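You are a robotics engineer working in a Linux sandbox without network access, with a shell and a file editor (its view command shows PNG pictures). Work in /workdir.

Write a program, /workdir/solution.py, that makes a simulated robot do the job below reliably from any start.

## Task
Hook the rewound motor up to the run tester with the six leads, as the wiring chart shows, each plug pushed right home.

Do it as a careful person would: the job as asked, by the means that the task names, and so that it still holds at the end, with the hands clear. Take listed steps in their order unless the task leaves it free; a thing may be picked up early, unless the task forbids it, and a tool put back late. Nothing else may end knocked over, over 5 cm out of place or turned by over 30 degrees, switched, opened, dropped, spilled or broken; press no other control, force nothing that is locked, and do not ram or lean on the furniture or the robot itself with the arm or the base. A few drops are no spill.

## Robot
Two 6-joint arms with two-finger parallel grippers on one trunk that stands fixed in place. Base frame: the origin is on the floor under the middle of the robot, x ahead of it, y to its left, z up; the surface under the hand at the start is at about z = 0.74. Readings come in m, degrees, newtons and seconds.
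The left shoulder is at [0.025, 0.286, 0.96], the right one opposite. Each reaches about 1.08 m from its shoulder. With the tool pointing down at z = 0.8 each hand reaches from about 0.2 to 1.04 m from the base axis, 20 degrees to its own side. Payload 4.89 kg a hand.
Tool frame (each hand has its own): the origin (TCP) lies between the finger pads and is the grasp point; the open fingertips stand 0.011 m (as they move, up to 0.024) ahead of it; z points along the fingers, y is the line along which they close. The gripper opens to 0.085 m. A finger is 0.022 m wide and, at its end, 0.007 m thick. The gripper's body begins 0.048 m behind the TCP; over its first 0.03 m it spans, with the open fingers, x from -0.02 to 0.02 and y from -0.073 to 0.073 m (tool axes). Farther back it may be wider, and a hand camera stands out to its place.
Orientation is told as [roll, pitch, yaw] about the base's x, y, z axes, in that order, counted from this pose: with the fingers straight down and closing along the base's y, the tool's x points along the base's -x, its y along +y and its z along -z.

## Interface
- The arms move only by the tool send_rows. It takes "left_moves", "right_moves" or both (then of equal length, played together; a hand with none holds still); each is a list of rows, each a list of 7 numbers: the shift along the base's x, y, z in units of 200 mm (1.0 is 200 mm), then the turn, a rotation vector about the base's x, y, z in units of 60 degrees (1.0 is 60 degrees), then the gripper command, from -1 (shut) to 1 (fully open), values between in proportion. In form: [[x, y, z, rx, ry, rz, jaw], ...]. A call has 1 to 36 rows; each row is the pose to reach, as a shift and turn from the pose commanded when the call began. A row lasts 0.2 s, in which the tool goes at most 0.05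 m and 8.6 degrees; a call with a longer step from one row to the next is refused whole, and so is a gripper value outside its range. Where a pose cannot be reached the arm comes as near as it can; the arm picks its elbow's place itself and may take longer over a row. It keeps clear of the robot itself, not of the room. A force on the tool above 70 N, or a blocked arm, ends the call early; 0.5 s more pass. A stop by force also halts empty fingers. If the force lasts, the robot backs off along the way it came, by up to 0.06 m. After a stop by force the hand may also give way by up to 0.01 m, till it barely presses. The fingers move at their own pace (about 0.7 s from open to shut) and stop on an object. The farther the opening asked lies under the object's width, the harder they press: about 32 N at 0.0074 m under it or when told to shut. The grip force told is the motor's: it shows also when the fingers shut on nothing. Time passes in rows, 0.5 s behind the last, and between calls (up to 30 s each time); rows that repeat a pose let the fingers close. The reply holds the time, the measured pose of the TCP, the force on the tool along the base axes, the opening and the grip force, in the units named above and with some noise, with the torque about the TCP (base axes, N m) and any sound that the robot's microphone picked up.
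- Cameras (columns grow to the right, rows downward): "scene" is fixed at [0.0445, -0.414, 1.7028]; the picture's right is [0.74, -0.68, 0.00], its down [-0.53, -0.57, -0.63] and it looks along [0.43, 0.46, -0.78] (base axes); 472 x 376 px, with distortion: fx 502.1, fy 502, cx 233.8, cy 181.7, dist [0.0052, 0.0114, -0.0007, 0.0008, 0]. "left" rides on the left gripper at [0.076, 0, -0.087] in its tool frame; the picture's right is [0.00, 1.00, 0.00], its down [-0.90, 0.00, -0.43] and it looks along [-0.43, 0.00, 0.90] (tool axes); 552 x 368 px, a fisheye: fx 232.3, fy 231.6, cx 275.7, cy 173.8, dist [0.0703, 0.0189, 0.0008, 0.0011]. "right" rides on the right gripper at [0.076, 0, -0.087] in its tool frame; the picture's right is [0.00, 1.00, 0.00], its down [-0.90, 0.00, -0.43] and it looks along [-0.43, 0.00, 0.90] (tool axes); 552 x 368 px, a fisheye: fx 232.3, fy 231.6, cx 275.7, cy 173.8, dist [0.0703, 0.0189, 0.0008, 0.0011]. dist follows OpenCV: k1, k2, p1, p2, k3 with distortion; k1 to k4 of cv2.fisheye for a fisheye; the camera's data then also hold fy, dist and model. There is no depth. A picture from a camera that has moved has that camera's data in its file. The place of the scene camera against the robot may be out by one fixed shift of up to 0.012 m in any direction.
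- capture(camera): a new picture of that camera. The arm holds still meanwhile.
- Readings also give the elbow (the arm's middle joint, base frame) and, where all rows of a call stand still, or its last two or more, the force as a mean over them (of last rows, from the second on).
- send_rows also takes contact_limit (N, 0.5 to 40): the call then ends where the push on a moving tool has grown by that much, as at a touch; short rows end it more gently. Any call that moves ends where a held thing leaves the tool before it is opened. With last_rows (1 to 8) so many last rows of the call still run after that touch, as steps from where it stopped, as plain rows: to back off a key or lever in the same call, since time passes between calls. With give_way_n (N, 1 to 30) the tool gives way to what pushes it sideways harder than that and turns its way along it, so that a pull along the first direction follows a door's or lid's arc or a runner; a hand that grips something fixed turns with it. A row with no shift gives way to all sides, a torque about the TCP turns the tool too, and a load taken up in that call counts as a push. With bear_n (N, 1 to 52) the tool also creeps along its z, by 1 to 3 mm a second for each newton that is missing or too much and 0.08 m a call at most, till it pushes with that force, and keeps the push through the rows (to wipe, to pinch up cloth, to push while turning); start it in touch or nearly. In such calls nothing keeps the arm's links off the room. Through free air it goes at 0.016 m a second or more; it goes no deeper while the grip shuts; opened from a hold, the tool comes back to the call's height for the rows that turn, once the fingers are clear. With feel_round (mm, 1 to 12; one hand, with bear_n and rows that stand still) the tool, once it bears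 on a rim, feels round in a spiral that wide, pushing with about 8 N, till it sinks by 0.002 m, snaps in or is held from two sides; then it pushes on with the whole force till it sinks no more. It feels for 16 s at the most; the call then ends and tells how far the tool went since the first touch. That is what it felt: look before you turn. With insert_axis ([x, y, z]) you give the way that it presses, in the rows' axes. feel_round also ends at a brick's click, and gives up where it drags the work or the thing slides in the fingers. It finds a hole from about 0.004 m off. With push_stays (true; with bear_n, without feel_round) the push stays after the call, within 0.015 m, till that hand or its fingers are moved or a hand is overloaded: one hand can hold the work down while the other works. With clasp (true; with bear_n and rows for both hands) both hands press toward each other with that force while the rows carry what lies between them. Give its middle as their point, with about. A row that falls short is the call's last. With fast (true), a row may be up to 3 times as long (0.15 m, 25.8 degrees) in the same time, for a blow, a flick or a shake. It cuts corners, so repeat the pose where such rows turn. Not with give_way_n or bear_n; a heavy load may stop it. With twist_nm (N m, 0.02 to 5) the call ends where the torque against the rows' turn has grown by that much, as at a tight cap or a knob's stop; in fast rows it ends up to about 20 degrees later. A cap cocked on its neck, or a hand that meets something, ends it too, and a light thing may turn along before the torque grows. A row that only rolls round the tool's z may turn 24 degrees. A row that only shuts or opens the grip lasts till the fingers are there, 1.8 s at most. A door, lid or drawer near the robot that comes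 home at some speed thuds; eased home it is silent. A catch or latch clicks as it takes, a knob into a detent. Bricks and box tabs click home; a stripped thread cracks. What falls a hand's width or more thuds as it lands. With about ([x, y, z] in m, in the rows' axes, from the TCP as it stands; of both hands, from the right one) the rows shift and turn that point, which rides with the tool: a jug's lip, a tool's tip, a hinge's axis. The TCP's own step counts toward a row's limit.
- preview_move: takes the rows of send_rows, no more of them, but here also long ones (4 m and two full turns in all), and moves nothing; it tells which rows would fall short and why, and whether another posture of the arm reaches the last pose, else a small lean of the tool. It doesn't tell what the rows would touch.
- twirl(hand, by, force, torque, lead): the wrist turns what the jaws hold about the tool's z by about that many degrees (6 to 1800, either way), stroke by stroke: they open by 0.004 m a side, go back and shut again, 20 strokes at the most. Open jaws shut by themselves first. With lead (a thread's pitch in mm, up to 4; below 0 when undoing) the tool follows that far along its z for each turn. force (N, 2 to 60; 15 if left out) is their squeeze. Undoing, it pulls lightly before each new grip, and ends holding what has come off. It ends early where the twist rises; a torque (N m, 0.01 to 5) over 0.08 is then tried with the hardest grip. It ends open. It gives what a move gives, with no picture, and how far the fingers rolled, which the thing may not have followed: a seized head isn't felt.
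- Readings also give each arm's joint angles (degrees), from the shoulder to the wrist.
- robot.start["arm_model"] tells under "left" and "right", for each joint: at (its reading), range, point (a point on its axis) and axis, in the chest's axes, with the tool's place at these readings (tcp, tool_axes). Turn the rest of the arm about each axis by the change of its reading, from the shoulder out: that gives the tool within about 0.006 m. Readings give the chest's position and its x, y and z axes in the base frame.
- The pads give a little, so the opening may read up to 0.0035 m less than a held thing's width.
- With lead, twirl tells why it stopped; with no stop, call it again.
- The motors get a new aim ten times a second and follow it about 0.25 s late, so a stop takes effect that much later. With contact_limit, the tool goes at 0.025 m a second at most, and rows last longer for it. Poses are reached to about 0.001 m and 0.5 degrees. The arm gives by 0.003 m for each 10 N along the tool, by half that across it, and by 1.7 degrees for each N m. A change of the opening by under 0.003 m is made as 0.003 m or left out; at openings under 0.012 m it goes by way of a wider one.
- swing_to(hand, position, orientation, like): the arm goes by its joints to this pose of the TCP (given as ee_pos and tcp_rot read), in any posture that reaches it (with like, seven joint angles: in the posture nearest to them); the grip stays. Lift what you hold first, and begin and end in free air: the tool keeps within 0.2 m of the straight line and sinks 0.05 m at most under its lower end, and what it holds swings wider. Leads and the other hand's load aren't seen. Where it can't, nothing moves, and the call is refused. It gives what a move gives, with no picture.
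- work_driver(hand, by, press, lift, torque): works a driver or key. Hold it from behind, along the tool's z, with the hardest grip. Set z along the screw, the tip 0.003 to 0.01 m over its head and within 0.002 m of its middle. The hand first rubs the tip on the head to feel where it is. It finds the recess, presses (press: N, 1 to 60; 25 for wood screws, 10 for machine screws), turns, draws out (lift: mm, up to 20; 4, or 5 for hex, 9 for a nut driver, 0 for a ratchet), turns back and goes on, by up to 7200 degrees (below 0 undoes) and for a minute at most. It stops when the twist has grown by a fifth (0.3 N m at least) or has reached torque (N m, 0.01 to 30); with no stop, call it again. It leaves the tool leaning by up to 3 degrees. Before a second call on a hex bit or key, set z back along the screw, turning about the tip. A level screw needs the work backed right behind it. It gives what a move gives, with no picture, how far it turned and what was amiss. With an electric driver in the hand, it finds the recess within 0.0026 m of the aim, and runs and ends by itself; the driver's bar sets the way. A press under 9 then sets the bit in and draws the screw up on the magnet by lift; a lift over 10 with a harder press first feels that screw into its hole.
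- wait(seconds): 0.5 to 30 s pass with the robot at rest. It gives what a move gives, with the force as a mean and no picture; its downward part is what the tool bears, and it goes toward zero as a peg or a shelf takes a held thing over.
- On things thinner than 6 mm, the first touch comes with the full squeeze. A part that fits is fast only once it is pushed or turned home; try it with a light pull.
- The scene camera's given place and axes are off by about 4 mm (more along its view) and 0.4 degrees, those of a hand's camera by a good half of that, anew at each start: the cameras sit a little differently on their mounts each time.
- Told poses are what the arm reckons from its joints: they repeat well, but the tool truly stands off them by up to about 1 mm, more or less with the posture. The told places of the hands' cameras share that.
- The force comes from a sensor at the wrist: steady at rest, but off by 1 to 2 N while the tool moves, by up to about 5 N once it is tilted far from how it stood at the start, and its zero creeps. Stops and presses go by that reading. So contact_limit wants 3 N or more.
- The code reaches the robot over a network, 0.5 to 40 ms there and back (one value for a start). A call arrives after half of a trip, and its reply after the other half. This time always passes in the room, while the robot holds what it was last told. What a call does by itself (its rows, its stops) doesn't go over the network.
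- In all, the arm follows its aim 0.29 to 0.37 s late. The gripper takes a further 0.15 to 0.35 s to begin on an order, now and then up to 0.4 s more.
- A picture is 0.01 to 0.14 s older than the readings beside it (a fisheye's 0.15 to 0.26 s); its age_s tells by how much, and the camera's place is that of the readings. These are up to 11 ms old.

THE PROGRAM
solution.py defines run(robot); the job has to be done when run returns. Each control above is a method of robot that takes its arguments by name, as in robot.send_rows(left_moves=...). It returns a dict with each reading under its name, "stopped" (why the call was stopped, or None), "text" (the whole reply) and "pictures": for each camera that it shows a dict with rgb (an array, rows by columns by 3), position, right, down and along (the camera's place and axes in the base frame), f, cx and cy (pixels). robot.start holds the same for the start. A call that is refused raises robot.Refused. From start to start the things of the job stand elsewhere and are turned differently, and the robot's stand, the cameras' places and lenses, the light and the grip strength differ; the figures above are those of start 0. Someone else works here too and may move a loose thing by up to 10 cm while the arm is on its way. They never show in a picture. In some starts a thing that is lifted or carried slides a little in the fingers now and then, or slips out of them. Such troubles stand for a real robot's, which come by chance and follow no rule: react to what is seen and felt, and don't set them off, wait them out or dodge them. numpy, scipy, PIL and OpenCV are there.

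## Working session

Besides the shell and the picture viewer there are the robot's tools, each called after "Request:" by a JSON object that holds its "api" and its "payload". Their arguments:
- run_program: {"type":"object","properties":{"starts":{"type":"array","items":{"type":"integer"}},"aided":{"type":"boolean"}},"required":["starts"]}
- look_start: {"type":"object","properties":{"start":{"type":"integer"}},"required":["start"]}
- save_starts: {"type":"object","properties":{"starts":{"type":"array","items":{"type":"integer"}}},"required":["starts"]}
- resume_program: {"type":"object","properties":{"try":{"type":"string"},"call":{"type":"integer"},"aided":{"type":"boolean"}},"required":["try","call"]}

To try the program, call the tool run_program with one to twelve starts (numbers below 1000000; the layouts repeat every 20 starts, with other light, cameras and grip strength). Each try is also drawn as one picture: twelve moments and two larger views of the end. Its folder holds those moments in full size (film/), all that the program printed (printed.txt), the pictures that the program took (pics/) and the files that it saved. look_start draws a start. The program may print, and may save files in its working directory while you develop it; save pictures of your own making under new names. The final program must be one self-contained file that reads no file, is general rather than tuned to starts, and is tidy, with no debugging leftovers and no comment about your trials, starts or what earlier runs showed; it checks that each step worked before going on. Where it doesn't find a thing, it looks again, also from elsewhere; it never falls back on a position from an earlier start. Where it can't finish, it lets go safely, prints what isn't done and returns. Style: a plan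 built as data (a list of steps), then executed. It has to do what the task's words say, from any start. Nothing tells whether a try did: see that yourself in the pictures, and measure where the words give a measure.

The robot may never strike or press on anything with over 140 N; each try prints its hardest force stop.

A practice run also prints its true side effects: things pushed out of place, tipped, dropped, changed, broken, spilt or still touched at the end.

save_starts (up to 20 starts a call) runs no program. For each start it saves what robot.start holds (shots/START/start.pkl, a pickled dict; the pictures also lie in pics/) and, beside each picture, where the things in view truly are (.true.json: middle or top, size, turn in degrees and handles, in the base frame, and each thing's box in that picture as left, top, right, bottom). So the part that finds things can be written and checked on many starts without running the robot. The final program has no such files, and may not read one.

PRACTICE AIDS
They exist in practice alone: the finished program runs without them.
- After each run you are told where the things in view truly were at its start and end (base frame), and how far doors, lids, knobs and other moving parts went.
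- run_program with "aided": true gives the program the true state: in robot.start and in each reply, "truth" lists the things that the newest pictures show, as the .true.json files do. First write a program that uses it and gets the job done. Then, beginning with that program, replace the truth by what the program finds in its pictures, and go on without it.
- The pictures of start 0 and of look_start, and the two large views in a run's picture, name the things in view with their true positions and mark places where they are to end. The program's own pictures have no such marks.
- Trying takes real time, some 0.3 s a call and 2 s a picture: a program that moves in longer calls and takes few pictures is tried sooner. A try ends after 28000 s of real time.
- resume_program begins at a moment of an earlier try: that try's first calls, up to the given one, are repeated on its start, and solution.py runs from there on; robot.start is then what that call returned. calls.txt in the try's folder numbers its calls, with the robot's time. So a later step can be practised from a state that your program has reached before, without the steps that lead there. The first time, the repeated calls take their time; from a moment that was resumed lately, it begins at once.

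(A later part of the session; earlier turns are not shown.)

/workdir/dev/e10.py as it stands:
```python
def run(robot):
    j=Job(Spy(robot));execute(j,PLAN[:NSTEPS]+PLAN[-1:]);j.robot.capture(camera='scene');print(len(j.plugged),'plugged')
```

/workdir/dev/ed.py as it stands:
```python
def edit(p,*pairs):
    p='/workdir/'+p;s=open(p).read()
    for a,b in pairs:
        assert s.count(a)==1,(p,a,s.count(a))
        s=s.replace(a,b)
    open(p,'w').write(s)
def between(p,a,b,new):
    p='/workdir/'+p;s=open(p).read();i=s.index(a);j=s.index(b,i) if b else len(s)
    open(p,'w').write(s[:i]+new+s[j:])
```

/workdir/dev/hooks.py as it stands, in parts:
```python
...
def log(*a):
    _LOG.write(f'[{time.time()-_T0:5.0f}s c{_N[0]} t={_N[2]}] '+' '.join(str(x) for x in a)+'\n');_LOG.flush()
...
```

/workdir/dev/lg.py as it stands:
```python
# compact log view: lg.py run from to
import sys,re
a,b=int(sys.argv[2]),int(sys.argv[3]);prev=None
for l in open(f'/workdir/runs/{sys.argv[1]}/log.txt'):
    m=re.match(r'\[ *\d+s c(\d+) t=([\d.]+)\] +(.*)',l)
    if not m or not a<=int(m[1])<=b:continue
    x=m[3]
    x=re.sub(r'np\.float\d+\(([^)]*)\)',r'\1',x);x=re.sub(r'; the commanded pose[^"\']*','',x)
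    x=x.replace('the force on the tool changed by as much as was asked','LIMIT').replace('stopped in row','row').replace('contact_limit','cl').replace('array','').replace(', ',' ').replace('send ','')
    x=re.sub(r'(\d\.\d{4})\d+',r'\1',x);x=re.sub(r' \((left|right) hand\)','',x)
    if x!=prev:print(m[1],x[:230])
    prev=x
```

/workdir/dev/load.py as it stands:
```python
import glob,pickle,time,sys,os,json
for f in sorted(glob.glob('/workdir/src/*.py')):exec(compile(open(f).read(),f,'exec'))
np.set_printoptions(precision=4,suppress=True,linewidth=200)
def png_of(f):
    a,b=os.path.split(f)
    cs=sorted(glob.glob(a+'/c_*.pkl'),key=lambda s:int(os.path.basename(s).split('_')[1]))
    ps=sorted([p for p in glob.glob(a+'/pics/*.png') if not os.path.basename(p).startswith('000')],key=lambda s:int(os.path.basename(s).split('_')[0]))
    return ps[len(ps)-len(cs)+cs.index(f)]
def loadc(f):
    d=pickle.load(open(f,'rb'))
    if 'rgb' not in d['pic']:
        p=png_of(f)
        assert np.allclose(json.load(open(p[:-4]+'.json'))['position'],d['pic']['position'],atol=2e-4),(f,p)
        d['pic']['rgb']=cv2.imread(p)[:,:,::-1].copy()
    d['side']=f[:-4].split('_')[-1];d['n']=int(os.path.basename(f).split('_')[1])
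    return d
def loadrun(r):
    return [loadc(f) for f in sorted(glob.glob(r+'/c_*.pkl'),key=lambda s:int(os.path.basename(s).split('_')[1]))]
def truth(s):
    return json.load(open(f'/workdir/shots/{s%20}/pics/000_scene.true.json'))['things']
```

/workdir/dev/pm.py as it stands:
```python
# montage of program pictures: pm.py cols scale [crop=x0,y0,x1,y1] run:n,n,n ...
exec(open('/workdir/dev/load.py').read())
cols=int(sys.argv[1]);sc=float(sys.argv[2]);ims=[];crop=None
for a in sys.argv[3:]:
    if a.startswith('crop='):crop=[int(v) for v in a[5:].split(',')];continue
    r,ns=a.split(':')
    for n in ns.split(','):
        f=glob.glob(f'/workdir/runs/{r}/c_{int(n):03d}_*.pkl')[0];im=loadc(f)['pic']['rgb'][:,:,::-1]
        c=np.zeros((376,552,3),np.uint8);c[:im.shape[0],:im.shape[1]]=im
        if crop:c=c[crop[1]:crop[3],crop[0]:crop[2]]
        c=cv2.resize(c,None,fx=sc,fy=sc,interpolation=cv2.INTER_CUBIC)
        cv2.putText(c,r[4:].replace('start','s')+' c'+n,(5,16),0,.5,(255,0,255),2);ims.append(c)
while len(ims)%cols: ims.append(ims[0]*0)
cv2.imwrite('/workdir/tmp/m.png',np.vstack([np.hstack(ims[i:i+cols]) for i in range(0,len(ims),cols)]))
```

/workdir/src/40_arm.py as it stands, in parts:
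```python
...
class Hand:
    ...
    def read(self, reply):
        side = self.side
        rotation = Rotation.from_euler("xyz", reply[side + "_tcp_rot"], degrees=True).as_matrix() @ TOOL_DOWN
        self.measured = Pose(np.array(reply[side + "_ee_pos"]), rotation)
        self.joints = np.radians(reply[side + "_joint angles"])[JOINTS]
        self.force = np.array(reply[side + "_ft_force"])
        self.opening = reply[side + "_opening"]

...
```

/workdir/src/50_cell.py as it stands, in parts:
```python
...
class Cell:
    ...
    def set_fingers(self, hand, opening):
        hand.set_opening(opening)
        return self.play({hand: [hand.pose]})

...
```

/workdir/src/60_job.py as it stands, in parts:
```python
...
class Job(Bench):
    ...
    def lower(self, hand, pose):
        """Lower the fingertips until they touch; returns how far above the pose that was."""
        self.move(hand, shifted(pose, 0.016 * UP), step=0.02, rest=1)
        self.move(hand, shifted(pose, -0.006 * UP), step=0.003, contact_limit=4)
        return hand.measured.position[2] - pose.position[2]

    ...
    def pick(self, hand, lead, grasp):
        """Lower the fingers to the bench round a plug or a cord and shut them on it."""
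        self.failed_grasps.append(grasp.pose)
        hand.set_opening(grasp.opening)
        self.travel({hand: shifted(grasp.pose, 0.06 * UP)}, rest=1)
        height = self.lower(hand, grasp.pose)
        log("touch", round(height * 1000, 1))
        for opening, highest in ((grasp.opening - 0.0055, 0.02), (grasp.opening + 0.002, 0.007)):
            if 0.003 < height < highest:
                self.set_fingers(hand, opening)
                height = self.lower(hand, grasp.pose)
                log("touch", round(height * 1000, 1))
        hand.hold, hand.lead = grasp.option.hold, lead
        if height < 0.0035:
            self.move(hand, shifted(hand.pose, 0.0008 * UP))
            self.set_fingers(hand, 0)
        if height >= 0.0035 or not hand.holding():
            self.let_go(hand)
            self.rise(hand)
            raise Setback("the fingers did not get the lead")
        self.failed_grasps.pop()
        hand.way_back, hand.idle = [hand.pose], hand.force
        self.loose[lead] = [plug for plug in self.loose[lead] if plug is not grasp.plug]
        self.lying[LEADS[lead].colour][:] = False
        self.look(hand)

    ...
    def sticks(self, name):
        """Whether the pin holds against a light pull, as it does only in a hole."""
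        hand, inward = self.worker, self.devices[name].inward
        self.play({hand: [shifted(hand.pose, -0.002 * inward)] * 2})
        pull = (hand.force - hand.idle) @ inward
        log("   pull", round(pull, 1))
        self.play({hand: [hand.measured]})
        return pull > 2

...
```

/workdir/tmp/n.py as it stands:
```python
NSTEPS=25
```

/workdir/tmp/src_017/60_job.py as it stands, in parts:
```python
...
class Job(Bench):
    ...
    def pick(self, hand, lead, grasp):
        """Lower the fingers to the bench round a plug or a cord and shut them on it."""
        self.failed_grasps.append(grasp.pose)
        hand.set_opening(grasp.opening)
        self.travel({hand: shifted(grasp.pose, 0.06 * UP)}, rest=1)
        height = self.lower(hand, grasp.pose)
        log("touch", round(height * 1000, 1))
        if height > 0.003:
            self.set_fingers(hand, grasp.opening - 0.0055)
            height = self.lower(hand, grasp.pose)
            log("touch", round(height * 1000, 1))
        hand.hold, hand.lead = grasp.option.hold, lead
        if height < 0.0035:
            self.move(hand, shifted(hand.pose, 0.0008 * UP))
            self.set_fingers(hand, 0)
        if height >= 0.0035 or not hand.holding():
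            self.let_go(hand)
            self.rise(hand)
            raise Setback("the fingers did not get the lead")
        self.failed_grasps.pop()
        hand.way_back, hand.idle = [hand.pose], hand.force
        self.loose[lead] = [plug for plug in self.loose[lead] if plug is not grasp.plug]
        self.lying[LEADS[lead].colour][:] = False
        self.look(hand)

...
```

View /workdir/runs/023_start26/film.png

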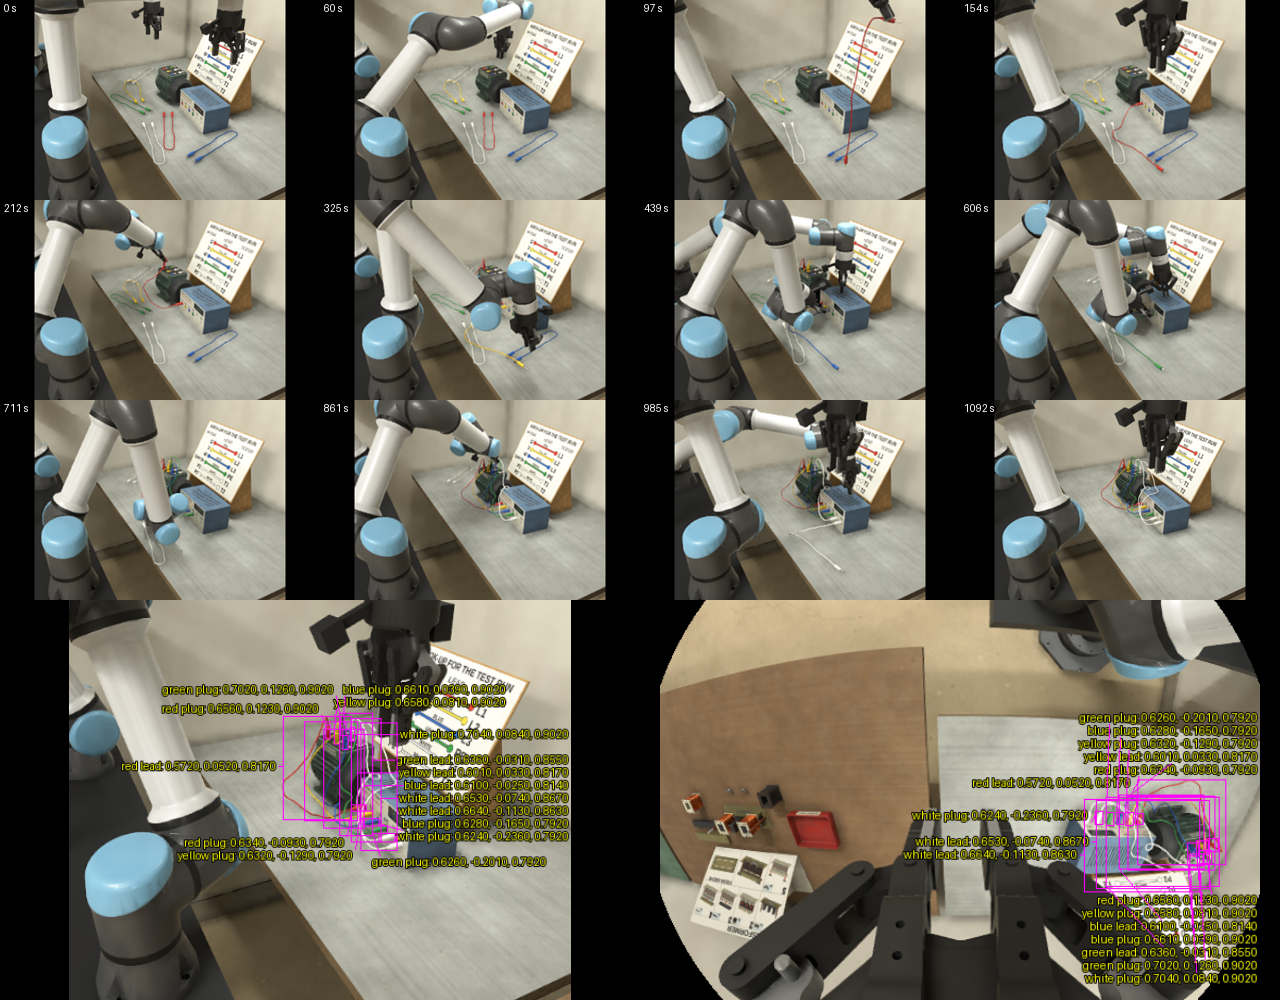

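```bash
cd /workdir; grep -B9 -A3 "pull 2\.[17]" runs/023*/log.txt | sed -E 's/runs\/023_start([0-9]+)\/log.txt.\[ *[0-9]+s (c[0-9]+) t=[0-9.]+\] +/\1 \2 /; s/send //; s/, / /g' | cut -c1-130; python dev/lg.py 023_start25 546 556 | cut -c1-210; python dev/lg.py 023_start25 346 357 | cut -c1-150;python dev/lg.py 023_start21 449 463 | cut -c1-150
```

```text
23 c678 cap right
23 c679 R2 p=[0.5922 -0.2204 0.8119] r=[-13.2 42.9 165.7] F=[-1.6 -1.8 0.7] o=0.0115 {'bear_n': 10 'feel_round': 5} ['the right to
23 c679 tip [12.3  2.3  1. ] 0.7
23 c680 R1 p=[0.5923 -0.2205 0.8121] r=[-13.1 42.6 165.8] F=[-10.8 -1.3 2.7] o=0.0115  
23 c680 tip [12.3  2.2  1. ] 9.9
23 c681 R1 p=[0.5934 -0.2206 0.8124] r=[-13.0 42.3 165.9] F=[-16.3 -1.6 3.6] o=0.0115  
23 c681 tip [13.3  2.2  1.1] 15.4
23 c682 R1 p=[0.5934 -0.2207 0.8124] r=[-13.0 42.4 165.9] F=[-1.9 -1.0 1.9] o=0.0115  
23 c683 R2 p=[0.5933 -0.2206 0.8123] r=[-13.0 42.5 165.9] F=[1.2 -2.1 1.8] o=0.0115  
23 c683 pull 2.1
23 c684 R1 p=[0.5933 -0.2207 0.8123] r=[-13.0 42.4 165.9] F=[-0.1 -1.7 1.7] o=0.0115  
23 c685 R1 p=[0.5934 -0.2208 0.8122] r=[-13.0 42.5 165.9] F=[-1.2 -1.5 1.1] o=0.0185  
23 c686 R4 p=[0.5674 -0.2171 0.802] r=[-13.0 42.5 165.9] F=[-0.3 -1.6 0.9] o=0.0185  
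--
26 c443 cap right
26 c444 R2 p=[0.6026 -0.2018 0.8106] r=[-13.0 42.1 166.7] F=[-0.7 0.0 -0.6] o=0.0115 {'bear_n': 10 'feel_round': 5} ['the right to
26 c444 tip [ 9.2  0.8 -0.9] -0.0
26 c445 R1 p=[0.6028 -0.2018 0.8108] r=[-13.0 41.8 166.9] F=[-9.8 0.5 0.7] o=0.0115  
26 c445 tip [ 9.3  1.  -0.9] 9.1
26 c446 R1 p=[0.6039 -0.2017 0.8106] r=[-12.8 41.4 167.0] F=[-14.9 0.4 1.8] o=0.0115  
26 c446 tip [10.3  1.2 -1.4] 14.2
26 c447 R1 p=[0.6039 -0.2017 0.8106] r=[-12.8 41.5 167.0] F=[-4.4 -1.4 3.1] o=0.0115  
26 c448 R2 p=[0.6039 -0.2017 0.8105] r=[-12.8 41.6 166.9] F=[1.9 -1.0 2.6] o=0.0115  
26 c448 pull 2.7
26 c449 R1 p=[0.6039 -0.2017 0.8106] r=[-12.8 41.5 166.9] F=[-4.3 -1.5 3.1] o=0.0115  
26 c450 R1 p=[0.6038 -0.2019 0.8105] r=[-12.8 41.6 167.0] F=[-0.5 -0.6 -0.1] o=0.0175  
26 c451 R4 p=[0.5795 -0.1984 0.7998] r=[-12.8 41.6 167.0] F=[-0.4 -0.6 -0.3] o=0.0175  
546 L8 p=[0.6612 -0.2083 0.8833] r=[-0.1 0.0 -120.1] F=[0.5 -0.5 0.6] o=0.0 {'cl': 4} ["row 8: LIMIT's line as far along as the tool got"]
546 brace touch -0.2
547 L4 p=[0.661 -0.2082 0.8833] r=[0.4 0.0 -120.1] F=[-5.9 7.1 41.8] o=0.0 {'bear_n': 50 'push_stays': True} 
548 cap right
548 recheck ['T1' 'T2'] 2 [-0.2206  0.3337  0.011 ]
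549 R5 p=[0.5406 -0.2324 0.8094] r=[-13.8 44.0 168.6] F=[2.3 -0.1 0.6] o=0.0119  
550 cap right
551 R2 p=[0.5498 -0.2353 0.8036] r=[-13.1 44.4 168.8] F=[-4.7 -2.2 2.3] o=0.0116 {'bear_n': 10 'feel_round': 5} ['the right tool went since the first touch: [0.0063 -0.0028 -0.0051]']
552 cap right
553 R6 p=[0.5269 -0.2331 0.8026] r=[-13.1 44.3 169.0] F=[3.5 0.1 0.6] o=0.0116  
553 SETBACK ('first white',) the plug did not go home 
554 cap scene
555 L5 p=[0.6614 -0.2082 0.9155] r=[-0.1 0.1 -120.1] F=[0.2 -0.4 -0.3] o=0.0  
556 R4 p=[0.4909 -0.2527 0.8808] r=[-14.0 43.9 168.4] F=[2.7 -0.1 0.2] o=0.0116  
346 R19 p=[0.4593 0.0629 0.8753] r=[0.2 12.0 97.8] F=[1.0 0.6 1.2] o=0.0207  
347 cap right
347 shown green [(([0.5099 0.0046]) -97 0.86) (([0.4681 0.0076]) -103 0.82)]
347 grasp right 3.43 [0.4681 0.0076] -103 tilt 45 spin 10 skew 20 (0.2729 -0.0033)
348 prev   ['every row is in reach']
349 R6 p=[0.4719 0.0225 0.8251] r=[-0.2 45.1 97.4] F=[1.2 1.5 2.6] o=0.0269  
350 R4 p=[0.4717 0.0231 0.7801] r=[0.3 44.9 97.2] F=[1.4 2.0 3.0] o=0.0269  
351 R8 p=[0.4717 0.0235 0.7644] r=[0.0 45.0 97.2] F=[1.5 2.1 3.4] o=0.0269 {'cl': 4} ["row 8: LIMIT's line as far along as the tool go"]
351 touch 0.0
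352 R1 p=[0.4717 0.0234 0.7646] r=[0.0 44.9 97.2] F=[1.7 1.9 3.1] o=0.0269  
353 R1 p=[0.4722 0.0242 0.768] r=[-0.3 44.9 97.1] F=[3.3 5.1 8.6] o=0.002  
354 R1 p=[0.4719 0.0247 0.769] r=[-0.3 44.9 97.1] F=[1.4 2.4 2.1] o=0.0207  
355 R4 p=[0.4719 0.0228 0.825] r=[-0.3 44.9 97.1] F=[0.8 2.4 1.2] o=0.0207  
355 SETBACK ('green',) the fingers did not get the lead 
356 cap scene
356 ===== plug_tester green
356 far cost right 1.65
356 BRING OUT
356 spot [-0.2    0.025] 0.016
356 far cost left 0.86
357 prev   ['every row is in reach']
449 R15 p=[0.4808 -0.1533 0.8755] r=[0.1 12.0 -67.4] F=[0.2 -0.3 0.5] o=0.0208  
450 cap right
450 shown first white [(([ 0.4585 -0.1014]) 109 0.95) (([ 0.484  -0.0944]) 100 0.94)]
450 grasp right 1.27 [ 0.484  -0.0944] 100 tilt 45 spin 30 skew 0 (0.0153 0)
451 prev   ['every row is in reach']
452 R6 p=[0.4866 -0.1088 0.8244] r=[-0.3 45.0 -80.6] F=[0.2 0.0 0.8] o=0.0208  
453 R4 p=[0.4868 -0.1088 0.7808] r=[-0.3 45.0 -80.6] F=[0.7 -0.4 0.7] o=0.0208  
454 R8 p=[0.4875 -0.109 0.7685] r=[-0.4 45.0 -80.7] F=[0.9 0.6 0.9] o=0.0208 {'cl': 4} ["row 7: LIMIT's line as far along as the tool go"]
454 touch 4.1
455 R1 p=[0.4871 -0.1086 0.7686] r=[-0.4 45.0 -80.6] F=[0.9 0.4 0.4] o=0.0161  
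456 R2 p=[0.4852 -0.1087 0.7807] r=[0.6 44.8 -79.5] F=[0.7 0.0 0.1] o=0.0161  
457 R8 p=[0.4857 -0.1088 0.7682] r=[0.5 44.8 -79.5] F=[0.2 0.4 0.4] o=0.0161 {'cl': 4} ["row 7: LIMIT's line as far along as the tool go"]
457 touch 3.8
458 R1 p=[0.4858 -0.1087 0.7687] r=[0.5 44.8 -79.6] F=[1.4 0.3 1.6] o=0.0228  
459 R2 p=[0.4857 -0.1086 0.7802] r=[0.1 45.3 -80.3] F=[0.3 -0.2 -0.2] o=0.0228  
460 R8 p=[0.4872 -0.109 0.7685] r=[0.0 45.3 -80.4] F=[1.2 0.3 0.9] o=0.0228 {'cl': 4} ["row 7: LIMIT's line as far along as the tool go"]
460 touch 4.1
461 R1 p=[0.4868 -0.1086 0.7685] r=[0.0 45.3 -80.4] F=[0.5 0.3 -0.3] o=0.0199  
462 R5 p=[0.4865 -0.1087 0.8291] r=[0.0 45.3 -80.4] F=[1.0 0.1 0.4] o=0.0199  
462 SETBACK ('first white',) the fingers did not get the lead 
463 cap scene
463 ===== plug_tester first white
463 far cost right 0.66
```

```bash
cd /workdir; python dev/pm.py 3 1.3 crop=130,40,430,300 023_start25:347,550,552 023_start21:450,466,443 2>&1 | tail -1; grep -h "cap " runs/023_start21/log.txt | awk '{print $3$4}' | tr '\n' ' ' | grep -o "c4[3-7][0-9]" | tr '\n' ' '; python dev/lg.py 023_start25 357 420 | grep -v "^[0-9]* [RL][0-9]\|prev" | cut -c1-170;  python dev/lg.py 023_start25 510 530 | grep -v "^[0-9]* [RL][0-9]\|prev" | cut -c1-170
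```

```text
IndexError: list index out of range
c447 c450 c463 c466 c473 361 cap left
361 shown green [(([0.5101 0.0046]) -97 0.88) (([ 0.4604 -0.0086]) -109 0.85)]
361 grasp left 5.55 [ 0.4604 -0.0086] -109 tilt 5 spin 0 skew -40 (0.3009 -0.0033)
365 touch -0.6
368 cap left
381 far cost right 0.38
386 cap right
386 shown green [(([ 0.4025 -0.0208]) -93 0.97)]
386 grasp right 0.43 [ 0.4025 -0.0208] -93 tilt 45 spin 10 skew 0 (0.0 0)
390 touch 0.2
393 cap right
393 spot [-0.115 -0.445] 0.009
396 SETBACK ('green',) the lead slipped out of the fingers 
397 cap scene
399 ===== plug_tester green
403 cap right
403 shown green [(([ 0.3954 -0.0232]) -109 0.97)]
403 far cost right 0.42
406 cap right
406 shown green [(([ 0.3946 -0.0229]) -109 0.97)]
406 grasp right 1.16 [ 0.3946 -0.0229] -109 tilt 45 spin 10 skew 0 (0.0 0)
410 touch 0.2
413 cap right
413 spot [-0.115 -0.445] 0.009
512 cap right
512 shown first white [(([ 0.3786 -0.1028]) 70 0.94) (([ 0.4309 -0.0988]) 80 0.93)]
512 grasp right 2.73 [ 0.4309 -0.0988] 80 tilt 45 spin 10 skew 20 (0.0 0)
516 touch 0.2
519 cap right
519 spot [-0.13  -0.445] 0.008
```

```bash
cd /workdir; python dev/pm.py 4 1.1 crop=130,40,430,300 023_start25:347,361,393,519,550,552 023_start21:450,466 2>&1 | tail -1;  python dev/lg.py 023_start25 391 396 | cut -c1-250; python dev/lg.py 023_start26 732 741 | cut -c1-200
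```

```text
391 R1 p=[0.4034 -0.0065 0.7658] r=[0.2 44.9 87.1] F=[0.8 2.4 3.2] o=0.0207  
392 R1 p=[0.4034 -0.0065 0.7659] r=[0.2 44.9 87.1] F=[0.7 2.3 3.4] o=0.0119  
393 cap right
393 spot [-0.115 -0.445] 0.009
394 prev   ['every row is in reach']
395 R3 p=[0.4035 -0.0064 0.8074] r=[0.2 27.0 87.2] F=[0.9 1.4 0.8] o=0.0119  
396 R2 p=[0.4035 -0.0066 0.8259] r=[-0.1 12.2 87.0] F=[0.2 0.6 0.5] o=0.0  ['row 2: the held thing left the tool']
396 SETBACK ('green',) the lead slipped out of the fingers 
732 cap right
732 shown second white [(([ 0.4895 -0.4677]) -79 0.93)]
732 grasp right 1.42 [ 0.4895 -0.4677] -79 tilt 55 spin 0 skew 10 (0.0 0)
733 prev   ['every row is in reach']
734 R9 p=[0.4834 -0.4498 0.8221] r=[0.2 55.0 111.8] F=[0.2 -1.2 0.7] o=0.024  
735 R4 p=[0.4839 -0.4499 0.7793] r=[0.2 54.9 111.2] F=[0.0 -1.2 0.4] o=0.024  
736 R8 p=[0.484 -0.4501 0.7626] r=[0.2 54.9 111.2] F=[0.6 -1.1 1.4] o=0.024 {'cl': 4} ["row 8: LIMIT's line as far along as the tool go"]
736 touch 0.1
737 R1 p=[0.4841 -0.4499 0.7637] r=[0.2 54.9 111.2] F=[0.3 -0.8 0.6] o=0.024  
738 R1 p=[0.4842 -0.4499 0.7638] r=[0.2 54.9 111.2] F=[0.2 -0.9 0.9] o=0.012  
739 cap right
740 prev   ['every row is in reach']
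741 R3 p=[0.4837 -0.4499 0.861] r=[0.2 54.8 111.3] F=[0.2 -1.8 0.1] o=0.0  ['heard: thud' 'row 3: the held thing left the tool']
741 SETBACK ('second white',) the lead slipped out of the fingers 
```

View /workdir/tmp/m.png

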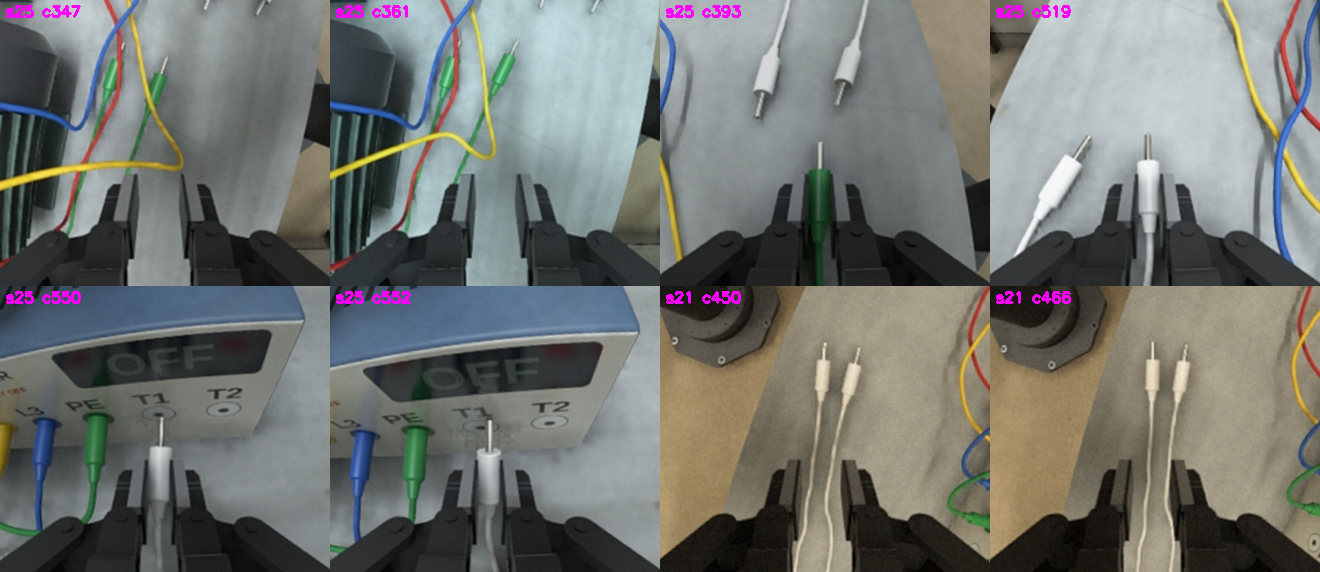

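```bash
cd /workdir; grep -H "left the tool" runs/0[0-2]*/log.txt | sed -E 's/runs\/([0-9]+_start[0-9]+)\/log.txt.\[ *[0-9]+s (c[0-9]+) t=[0-9.]+\] +/\1 \2 /; s/send //; s/r=.*o=/o=/' | cut -c1-150 | head -30
python - <<'EOF'
exec(open('/workdir/dev/ed.py').read())
edit('src/60_job.py',("""        for opening, highest in ((grasp.opening - 0.0055, 0.02), (grasp.opening + 0.002, 0.007)):
            if 0.003 < height < highest:
                self.set_fingers(hand, opening)
                height = self.lower(hand, grasp.pose)
                log("touch", round(height * 1000, 1))
""","""        if height > 0.003:
            self.set_fingers(hand, grasp.opening - 0.0055)
            height = self.lower(hand, grasp.pose)
            log("touch", round(height * 1000, 1))
"""),("-0.002 * inward)] * 2","-0.003 * inward)] * 2"))
EOF
sh dev/build.sh dev/e10.py tmp/n.py
```

```text
008_start3 c224 L27 p=[0.5361, -0.191, 0.9033] o=0.0  ['stopped in row 22 (left hand): the held thing left the tool; the commanded pose is now the mea
008_start3 c224 SETBACK second white tester the left hand did not arrive: stopped in row 22 (left hand): the held thing left the tool; the commanded p
014_start4 c224 R1 p=[0.6562, 0.2081, 0.9161] o=0.0  ['stopped in row 1 (right hand): the held thing left the tool; the commanded pose is now the meas
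015_start22 c207 R3 p=[0.6099, -0.4918, 0.8047] o=0.0  ['stopped in row 3 (right hand): the held thing left the tool; the commanded pose is now the me
017_start30 c89 R6 p=[0.7015, -0.0031, 0.8168] o=0.0  ['stopped in row 4 (right hand): the held thing left the tool; the commanded pose is now the mea
017_start34 c524 L2 p=[0.3383, -0.4416, 0.8258] o=0.0  ['stopped in row 2 (left hand): the held thing left the tool; the commanded pose is now the mea
017_start37 c268 R6 p=[0.5593, 0.1478, 0.9359] o=0.0  ['stopped in row 3 (right hand): the held thing left the tool; the commanded pose is now the mea
023_start25 c396 R2 p=[0.4035, -0.0066, 0.8259] o=0.0  ['stopped in row 2 (right hand): the held thing left the tool; the commanded pose is now the me
023_start26 c741 R3 p=[0.4837, -0.4499, 0.861] o=0.0  ['heard: thud', 'stopped in row 3 (right hand): the held thing left the tool; the commanded pose
1718 solution.py
```

Request:
{"api": "run_program", "payload": {"starts": [27,28,31,32,35,36,38,42]}}

```text
start 27: the program ran to its end; ended at 960 s after 708 calls; force stops 0; side effects: none; picture: runs/024_start27/film.png
truly, at the start (base frame, m): red lead middle [0.421, -0.33, 0.742]; red plug middle [0.437, -0.188, 0.746], turned -178.0 degrees; red plug middle [0.477, -0.187, 0.746], turned 4.0 degrees; yellow lead middle [0.343, 0.251, 0.742]; yellow plug middle [0.346, 0.103, 0.746], turned -7.0 degrees; yellow plug middle [0.305, 0.102, 0.746], turned -92.0 degrees; blue lead middle [0.596, -0.341, 0.742]; blue plug middle [0.453, -0.387, 0.746], turned -80.0 degrees; blue plug middle [0.445, -0.348, 0.746], turned 101.0 degrees; green lead middle [0.392, 0.172, 0.742]; green plug middle [0.407, 0.017, 0.746], turned 1.0 degrees; green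 plug middle [0.368, 0.027, 0.746], turned 1.0 degrees; white lead middle [0.365, -0.242, 0.742]; white plug middle [0.329, -0.1, 0.746], turned -162.0 degrees; white plug middle [0.367, -0.088, 0.746], turned 19.0 degrees; white lead middle [0.632, 0.397, 0.742]
truly, at the end (base frame, m): red lead middle [0.57, 0.046, 0.826]; red plug middle [0.545, -0.055, 0.792], turned 85.0 degrees; red plug middle [0.559, 0.178, 0.902], turned -21.0 degrees; yellow lead middle [0.472, 0.055, 0.815]; yellow plug middle [0.547, 0.138, 0.902], turned 127.0 degrees; yellow plug middle [0.542, -0.091, 0.792], turned 57.0 degrees; blue lead middle [0.564, 0.016, 0.829]; blue plug middle [0.54, -0.127, 0.792], turned 86.0 degrees; blue plug middle [0.534, 0.098, 0.903], turned -20.0 degrees; green lead middle [0.55, -0.013, 0.872]; green plug middle [0.603, 0.164, 0.903], turned -6.0 degrees; green plug middle [0.537, -0.163, 0.792], turned -94.0 degrees; white lead middle [0.546, -0.028, 0.844]; white plug middle [0.535, -0.199, 0.792], turned -94.0 degrees; white plug middle [0.591, 0.124, 0.902], turned -155.0 degrees; white lead middle [0.518, -0.058, 0.842]
12 plugged

start 28: the program ran to its end; ended at 1139 s after 829 calls; force stops 0; side effects: none; picture: runs/024_start28/film.png
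truly, at the start (base frame, m): red lead middle [0.522, -0.146, 0.742]; red plug middle [0.498, 0.003, 0.746], turned -179.0 degrees; red plug middle [0.538, 0.004, 0.746], turned 3.0 degrees; yellow lead middle [0.471, 0.311, 0.742]; yellow plug middle [0.466, 0.161, 0.746], turned -7.0 degrees; yellow plug middle [0.426, 0.166, 0.746], turned 169.0 degrees; blue lead middle [0.583, -0.268, 0.742]; blue plug middle [0.448, -0.337, 0.746], turned -71.0 degrees; blue plug middle [0.435, -0.299, 0.746], turned 109.0 degrees; green lead middle [0.527, 0.248, 0.742]; green plug middle [0.538, 0.097, 0.746], turned -1.0 degrees; green plug middle [0.5, 0.1, 0.746], turned -7.0 degrees; white lead middle [0.368, -0.177, 0.732]; white plug middle [0.433, -0.042, 0.746], turned -36.0 degrees; white plug middle [0.465, -0.065, 0.746], turned -36.0 degrees; white lead middle [0.613, 0.489, 0.742]
truly, at the end (base frame, m): red lead middle [0.55, 0.142, 0.812]; red plug middle [0.595, -0.001, 0.792], turned 88.0 degrees; red plug middle [0.607, 0.198, 0.902], turned -23.0 degrees; yellow lead middle [0.528, 0.098, 0.814]; yellow plug middle [0.608, 0.156, 0.903], turned -155.0 degrees; yellow plug middle [0.593, -0.037, 0.792], turned 88.0 degrees; blue lead middle [0.552, 0.067, 0.836]; blue plug middle [0.593, -0.073, 0.792], turned 88.0 degrees; blue plug middle [0.61, 0.114, 0.902], turned -32.0 degrees; green lead middle [0.615, 0.045, 0.872]; green plug middle [0.592, -0.109, 0.792], turned 89.0 degrees; green plug middle [0.653, 0.199, 0.902], turned -166.0 degrees; white lead middle [0.596, -0.007, 0.858]; white plug middle [0.655, 0.157, 0.902], turned 137.0 degrees; white plug middle [0.592, -0.145, 0.792], turned -91.0 degrees; white lead middle [0.582, -0.018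, 0.845]
12 plugged

start 31: the program ran to its end; ended at 1099 s after 796 calls; force stops 0; side effects: none; picture: runs/024_start31/film.png
truly, at the start (base frame, m): red lead middle [0.516, -0.144, 0.744]; red plug middle [0.549, 0.004, 0.746], turned -24.0 degrees; red plug middle [0.584, -0.011, 0.746], turned -169.0 degrees; yellow lead middle [0.498, 0.361, 0.742]; yellow plug middle [0.5, 0.21, 0.746], turned -7.0 degrees; yellow plug middle [0.46, 0.215, 0.746], turned 174.0 degrees; blue lead middle [0.71, -0.302, 0.742]; blue plug middle [0.564, -0.34, 0.746], turned -83.0 degrees; blue plug middle [0.559, -0.3, 0.746], turned 98.0 degrees; green lead middle [0.62, 0.279, 0.742]; green plug middle [0.644, 0.13, 0.746], turned 1.0 degrees; green plug middle [0.604, 0.128, 0.746], turned -178.0 degrees; white lead middle [0.518, -0.045, 0.743]; white plug middle [0.477, 0.086, 0.746], turned -7.0 degrees; white plug middle [0.516, 0.116, 0.746], turned -172.0 degrees; white lead middle [0.749, 0.535, 0.742]
truly, at the end (base frame, m): red lead middle [0.63, 0.169, 0.835]; red plug middle [0.725, 0.26, 0.902], turned -71.0 degrees; red plug middle [0.617, 0.045, 0.792], turned 81.0 degrees; yellow lead middle [0.652, 0.077, 0.864]; yellow plug middle [0.721, 0.218, 0.902], turned 144.0 degrees; yellow plug middle [0.618, 0.009, 0.792], turned 91.0 degrees; blue lead middle [0.628, 0.107, 0.814]; blue plug middle [0.619, -0.027, 0.792], turned 91.0 degrees; blue plug middle [0.718, 0.176, 0.903], turned -40.0 degrees; green lead middle [0.67, 0.096, 0.887]; green plug middle [0.619, -0.063, 0.792], turned -89.0 degrees; green plug middle [0.771, 0.256, 0.902], turned 24.0 degrees; white lead middle [0.668, 0.057, 0.87]; white plug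 middle [0.621, -0.099, 0.792], turned -89.0 degrees; white plug middle [0.767, 0.214, 0.903], turned 173.0 degrees; white lead middle [0.666, 0.012, 0.87]
12 plugged

start 32: the program ran to its end; ended at 980 s after 723 calls; force stops 0; side effects: none; picture: runs/024_start32/film.png
truly, at the start (base frame, m): red lead middle [0.53, -0.18, 0.745]; red plug middle [0.488, -0.033, 0.746], turned -177.0 degrees; red plug middle [0.527, -0.031, 0.746], turned 4.0 degrees; yellow lead middle [0.412, 0.298, 0.742]; yellow plug middle [0.428, 0.148, 0.746], turned -2.0 degrees; yellow plug middle [0.388, 0.149, 0.746], turned 179.0 degrees; blue lead middle [0.679, -0.296, 0.742]; blue plug middle [0.529, -0.316, 0.746], turned -90.0 degrees; blue plug middle [0.529, -0.276, 0.746], turned 92.0 degrees; green lead middle [0.549, 0.22, 0.742]; green plug middle [0.567, 0.068, 0.746], turned -12.0 degrees; green plug middle [0.528, 0.076, 0.746], turned 169.0 degrees; white lead middle [0.485, -0.142, 0.742]; white plug middle [0.402, -0.015, 0.746], turned -155.0 degrees; white plug middle [0.438, 0.002, 0.746], turned 27.0 degrees; white lead middle [0.736, 0.527, 0.742]
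truly, at the end (base frame, m): red lead middle [0.597, 0.199, 0.812]; red plug middle [0.642, 0.043, 0.792], turned 82.0 degrees; red plug middle [0.649, 0.267, 0.902], turned -14.0 degrees; yellow lead middle [0.578, 0.156, 0.812]; yellow plug middle [0.651, 0.225, 0.903], turned -151.0 degrees; yellow plug middle [0.636, 0.007, 0.792], turned 82.0 degrees; blue lead middle [0.616, 0.096, 0.826]; blue plug middle [0.653, 0.183, 0.903], turned -2.0 degrees; blue plug middle [0.632, -0.028, 0.792], turned 82.0 degrees; green lead middle [0.661, 0.105, 0.859]; green plug middle [0.695, 0.269, 0.902], turned -12.0 degrees; green plug middle [0.627, -0.064, 0.792], turned 81.0 degrees; white lead middle [0.648, 0.074, 0.853]; white plug middle [0.697, 0.227, 0.903], turned 13.0 degrees; white plug middle [0.621, -0.099, 0.792], turned 81.0 degrees; white lead middle [0.631, 0.04, 0.844]
12 plugged

start 35: the program ran to its end; ended at 1107 s after 799 calls; force stops 0; side effects: none; picture: runs/024_start35/film.png
truly, at the start (base frame, m): red lead middle [0.54, -0.324, 0.742]; red plug middle [0.531, -0.179, 0.746], turned -173.0 degrees; red plug middle [0.57, -0.174, 0.746], turned 9.0 degrees; yellow lead middle [0.509, 0.113, 0.742]; yellow plug middle [0.559, -0.03, 0.746], turned 10.0 degrees; yellow plug middle [0.519, -0.038, 0.746], turned -167.0 degrees; blue lead middle [0.701, -0.46, 0.742]; blue plug middle [0.559, -0.408, 0.746], turned -118.0 degrees; blue plug middle [0.578, -0.372, 0.746], turned 63.0 degrees; green lead middle [0.58, 0.216, 0.743]; green plug middle [0.56, 0.066, 0.746], turned -15.0 degrees; green plug middle [0.522, 0.077, 0.746], turned 82.0 degrees; white lead middle [0.374, -0.138, 0.739]; white plug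 middle [0.42, 0.006, 0.746], turned -26.0 degrees; white plug middle [0.456, -0.012, 0.746], turned -26.0 degrees; white lead middle [0.593, 0.309, 0.743]
truly, at the end (base frame, m): red lead middle [0.59, 0.089, 0.814]; red plug middle [0.632, -0.057, 0.792], turned 91.0 degrees; red plug middle [0.646, 0.155, 0.902], turned 1.0 degrees; yellow lead middle [0.599, 0.002, 0.827]; yellow plug middle [0.648, 0.113, 0.902], turned 180.0 degrees; yellow plug middle [0.633, -0.093, 0.792], turned -84.0 degrees; blue lead middle [0.594, -0.002, 0.826]; blue plug middle [0.634, -0.129, 0.792], turned 92.0 degrees; blue plug middle [0.65, 0.071, 0.902], turned -24.0 degrees; green lead middle [0.627, 0.014, 0.863]; green plug middle [0.635, -0.165, 0.792], turned 92.0 degrees; green plug middle [0.692, 0.157, 0.902], turned -163.0 degrees; white lead middle [0.651, -0.043, 0.867]; white plug middle [0.694, 0.115, 0.905], turned 1.0 degrees; white plug middle [0.637, -0.201, 0.792], turned -88.0 degrees; white lead middle [0.636, -0.06, 0.844]
12 plugged

start 36: the program ran to its end; ended at 1092 s after 778 calls; force stops 0; side effects: none; picture: runs/024_start36/film.png
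truly, at the start (base frame, m): red lead middle [0.441, -0.188, 0.742]; red plug middle [0.423, -0.038, 0.746], turned 179.0 degrees; red plug middle [0.463, -0.039, 0.746], turned 0.0 degrees; yellow lead middle [0.334, 0.187, 0.742]; yellow plug middle [0.369, 0.04, 0.746], turned 6.0 degrees; yellow plug middle [0.329, 0.036, 0.746], turned -173.0 degrees; blue lead middle [0.617, -0.559, 0.742]; blue plug middle [0.486, -0.483, 0.746], turned -148.0 degrees; blue plug middle [0.511, -0.452, 0.746], turned 53.0 degrees; green lead middle [0.474, 0.249, 0.742]; green plug middle [0.465, 0.098, 0.746], turned -11.0 degrees; green plug middle [0.426, 0.105, 0.746], turned 170.0 degrees; white lead middle [0.341, -0.204, 0.742]; white plug middle [0.321, -0.054, 0.746], turned 180.0 degrees; white plug middle [0.361, -0.054, 0.746], turned 1.0 degrees; white lead middle [0.52, 0.411, 0.742]
truly, at the end (base frame, m): red lead middle [0.483, 0.088, 0.798]; red plug middle [0.568, 0.155, 0.902], turned -177.0 degrees; red plug middle [0.547, -0.045, 0.792], turned -100.0 degrees; yellow lead middle [0.514, 0.071, 0.812]; yellow plug middle [0.538, -0.08, 0.792], turned 76.0 degrees; yellow plug middle [0.572, 0.114, 0.902], turned -122.0 degrees; blue lead middle [0.508, 0.031, 0.813]; blue plug middle [0.531, -0.115, 0.792], turned 75.0 degrees; blue plug middle [0.576, 0.072, 0.902], turned -26.0 degrees; green lead middle [0.506, 0.029, 0.841]; green plug middle [0.522, -0.15, 0.792], turned -104.0 degrees; green plug middle [0.614, 0.16, 0.902], turned -11.0 degrees; white lead middle [0.549, -0.048, 0.851]; white plug middle [0.618, 0.118, 0.902], turned 10.0 degrees; white plug middle [0.515, -0.186, 0.792], turned -103.0 degrees; white lead middle [0.549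, -0.055, 0.849]
12 plugged

start 38: the program ran to its end; ended at 1096 s after 788 calls; force stops 0; side effects: none; picture: runs/024_start38/film.png
truly, at the start (base frame, m): red lead middle [0.498, -0.172, 0.743]; red plug middle [0.499, -0.025, 0.746], turned 174.0 degrees; red plug middle [0.53, -0.021, 0.746], turned 173.0 degrees; yellow lead middle [0.448, 0.257, 0.742]; yellow plug middle [0.468, 0.107, 0.746], turned 0.0 degrees; yellow plug middle [0.428, 0.107, 0.746], turned -179.0 degrees; blue lead middle [0.737, -0.383, 0.742]; blue plug middle [0.598, -0.443, 0.746], turned -74.0 degrees; blue plug middle [0.587, -0.405, 0.746], turned 107.0 degrees; green lead middle [0.578, 0.28, 0.743]; green plug middle [0.563, 0.129, 0.746], turned -14.0 degrees; green plug middle [0.524, 0.138, 0.746], turned -14.0 degrees; white lead middle [0.455, -0.165, 0.743]; white plug middle [0.402, -0.018, 0.746], turned 19.0 degrees; white plug middle [0.44, -0.02, 0.746], turned 16.0 degrees; white lead middle [0.586, 0.369, 0.743]
truly, at the end (base frame, m): red lead middle [0.565, 0.131, 0.825]; red plug middle [0.654, 0.208, 0.902], turned -179.0 degrees; red plug middle [0.614, 0.002, 0.792], turned 81.0 degrees; yellow lead middle [0.627, 0.021, 0.84]; yellow plug middle [0.658, 0.166, 0.902], turned 1.0 degrees; yellow plug middle [0.609, -0.034, 0.792], turned -96.0 degrees; blue lead middle [0.597, 0.066, 0.811]; blue plug middle [0.604, -0.07, 0.792], turned 82.0 degrees; blue plug middle [0.662, 0.124, 0.902], turned -15.0 degrees; green lead middle [0.64, 0.055, 0.852]; green plug middle [0.599, -0.105, 0.792], turned 82.0 degrees; green plug middle [0.7, 0.212, 0.902], turned 3.0 degrees; white lead middle [0.64, 0.016, 0.869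]; white plug middle [0.704, 0.17, 0.902], turned 20.0 degrees; white plug middle [0.594, -0.141, 0.792], turned 82.0 degrees; white lead middle [0.618, -0.009, 0.848]
12 plugged

start 42: the program ran to its end; ended at 2130 s after 1495 calls; force stops 0; side effects: none; picture: runs/024_start42/film.png
truly, at the start (base frame, m): red lead middle [0.52, -0.223, 0.742]; red plug middle [0.509, -0.072, 0.746], turned 176.0 degrees; red plug middle [0.549, -0.075, 0.746], turned -2.0 degrees; yellow lead middle [0.449, 0.16, 0.742]; yellow plug middle [0.463, 0.01, 0.746], turned -2.0 degrees; yellow plug middle [0.422, 0.01, 0.746], turned -5.0 degrees; blue lead middle [0.718, -0.419, 0.742]; blue plug middle [0.591, -0.502, 0.746], turned -65.0 degrees; blue plug middle [0.574, -0.466, 0.746], turned 116.0 degrees; green lead middle [0.498, 0.213, 0.743]; green plug middle [0.535, 0.061, 0.746], turned -171.0 degrees; green plug middle [0.496, 0.069, 0.746], turned -175.0 degrees; white lead middle [0.366, -0.254, 0.727]; white plug middle [0.392, -0.107, 0.746], turned -22.0 degrees; white plug middle [0.43, -0.122, 0.746], turned -22.0 degrees; white lead middle [0.74, 0.282, 0.742]
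truly, at the end (base frame, m): red lead middle [0.556, 0.042, 0.826]; red plug middle [0.57, -0.106, 0.792], turned 101.0 degrees; red plug middle [0.625, 0.129, 0.902], turned 21.0 degrees; yellow lead middle [0.555, 0.002, 0.816]; yellow plug middle [0.578, -0.142, 0.792], turned 102.0 degrees; yellow plug middle [0.623, 0.087, 0.902], turned 175.0 degrees; blue lead middle [0.565, -0.066, 0.813]; blue plug middle [0.586, -0.177, 0.792], turned -77.0 degrees; blue plug middle [0.62, 0.046, 0.902], turned -37.0 degrees; green lead middle [0.404, -0.229, 0.684]; green plug middle [0.593, -0.212, 0.792], turned -78.0 degrees; white lead middle [0.617, -0.112, 0.87]; white plug middle [0.602, -0.247, 0.792], turned -77.0 degrees; white plug middle [0.669, 0.084, 0.902], turned -9.0 degrees; white lead middle [0.591, -0.11, 0.849]; white plug middle [0.609, -0.282, 0.792], turned 102.0 degrees
Not done: plug_motor green: the fingers did not get the lead
11 plugged
```

```bash
cd /workdir; python dev/sum.py 024 'PREVIEW' | cut -c1-420; python dev/ins.py 024_start35 | cut -c1-100; grep -h "pull " runs/024*/log.txt | awk '{print $NF}' | sort -n | head -12| tr '\n' ' '
```

```text
## 024_start27
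## 024_start28
  354 tester green: 357 B | 362 TOW
  577 motor w1: 617 plug did not go home
## 024_start31
  97 motor red: 138 plug did not go home
  413 tester green: 416 B | 421 TOW
## 024_start32
  549 tester w2: 549 B | 564 lead slipped out of fingers | 570 B
## 024_start35
  381 tester green: 384 B | 387 TOW
## 024_start36
  358 tester green: 370 fingers did not get lead | 374 B | 386 fingers did not get lead | 387 B | 399 fingers did not get lead | 400 B | 403 TOW
## 024_start38
  40 tester red: 53 lead slipped out of fingers
  115 motor red: 151 plug did not go home
## 024_start42
  96 motor red: 132 plug did not go home
  461 motor green: 501 B | 501 TOW | 556 B | 556 TOW | 575 no plug of lead can be taken | 615 B | 615 TOW | 670 B | 670 TOW | 689 no plug of lead can be taken | 729 B | 729 TOW | 784 B | 784 TOW | 807 no plug of lead can be taken | 813 B | 817 TOW | 837 B | 842 TOW | 855 fingers did not get lead | 892 B | 892 TOW | 905 fingers did not get lead | 924 PREVIEW right hand would fall short: row 14, 15, 16 (row 14: joint 6
  925 tester w1: 925 B
  1208 motor green: 1253 B | 1253 TOW | 1273 B | 1278 TOW | 1291 fingers did not get lead | 1328 B | 1328 TOW | 1341 fingers did not get lead | 1365 PREVIEW right hand would fall short: row 14, 15, 16 (row 14: joint 6 at its end (1 is at shoulder); short by 0.006 m and 39.0 degrees; another posture of arm reaches last pose) [-36. -16. 141. 134.  83. 144.] | 1365 NCW right hand | 1403 B | 1403 TOW | 1416 fingers did n
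## 024_start35
85 tester red     t45 s10 k0 feel  7s ok [13.2 -1.   1. ] Fmax 17 end 18.5  | 
136 motor red      t55 s15 k0 feel  3s ok [  0.9  -0.4 -10.1] Fmax 18 end 15.8  | 
190 tester yellow  t45 s10 k0 feel  6s ok [10.7 -0.1 -2.3] Fmax 26 end 18.4  | 
248 motor yellow   t55 s15 k10 feel  3s ok [ 1.5 -0.6 -8.6] Fmax 14 end 14.9  | 
305 tester blue    t45 s10 k0 feel  6s ok [11.5  0.3 -0.8] Fmax 27 end 18.2  | 
363 motor blue     t55 s15 k10 feel 10s ok [  0.8  -1.9 -10.4] Fmax 15 end 15.1  | 
474 tester green   t45 s20 k0 feel  5s ok [10.1  0.7 -1.7] Fmax 27 end 17.3  | 
531 motor green    t55 s0 k-10 feel  4s ok [  0.5  -1.  -10. ] Fmax 20 end 16.6  | 
593 tester first w t45 s30 k10 feel  7s ok [12.9  0.4 -0.7] Fmax 18 end 18.3  | 
645 motor first wh t55 s0 k-10 feel  5s ok [ -0.1  -1.  -11.1] Fmax 23 end 14.5  | 
730 tester second  t45 s40 k0 feel  8s ok [12.5 -0.1 -0.5] Fmax 19 end 18.5  | 
778 motor second w t55 s0 k-10 feel  4s ok [ 1.1 -0.5 -9.9] Fmax 18 end 16.8  | 
-3.5 -2.4 3.3 3.4 3.9 4.0 4.2 4.3 4.3 4.4 4.5 4.6 
```

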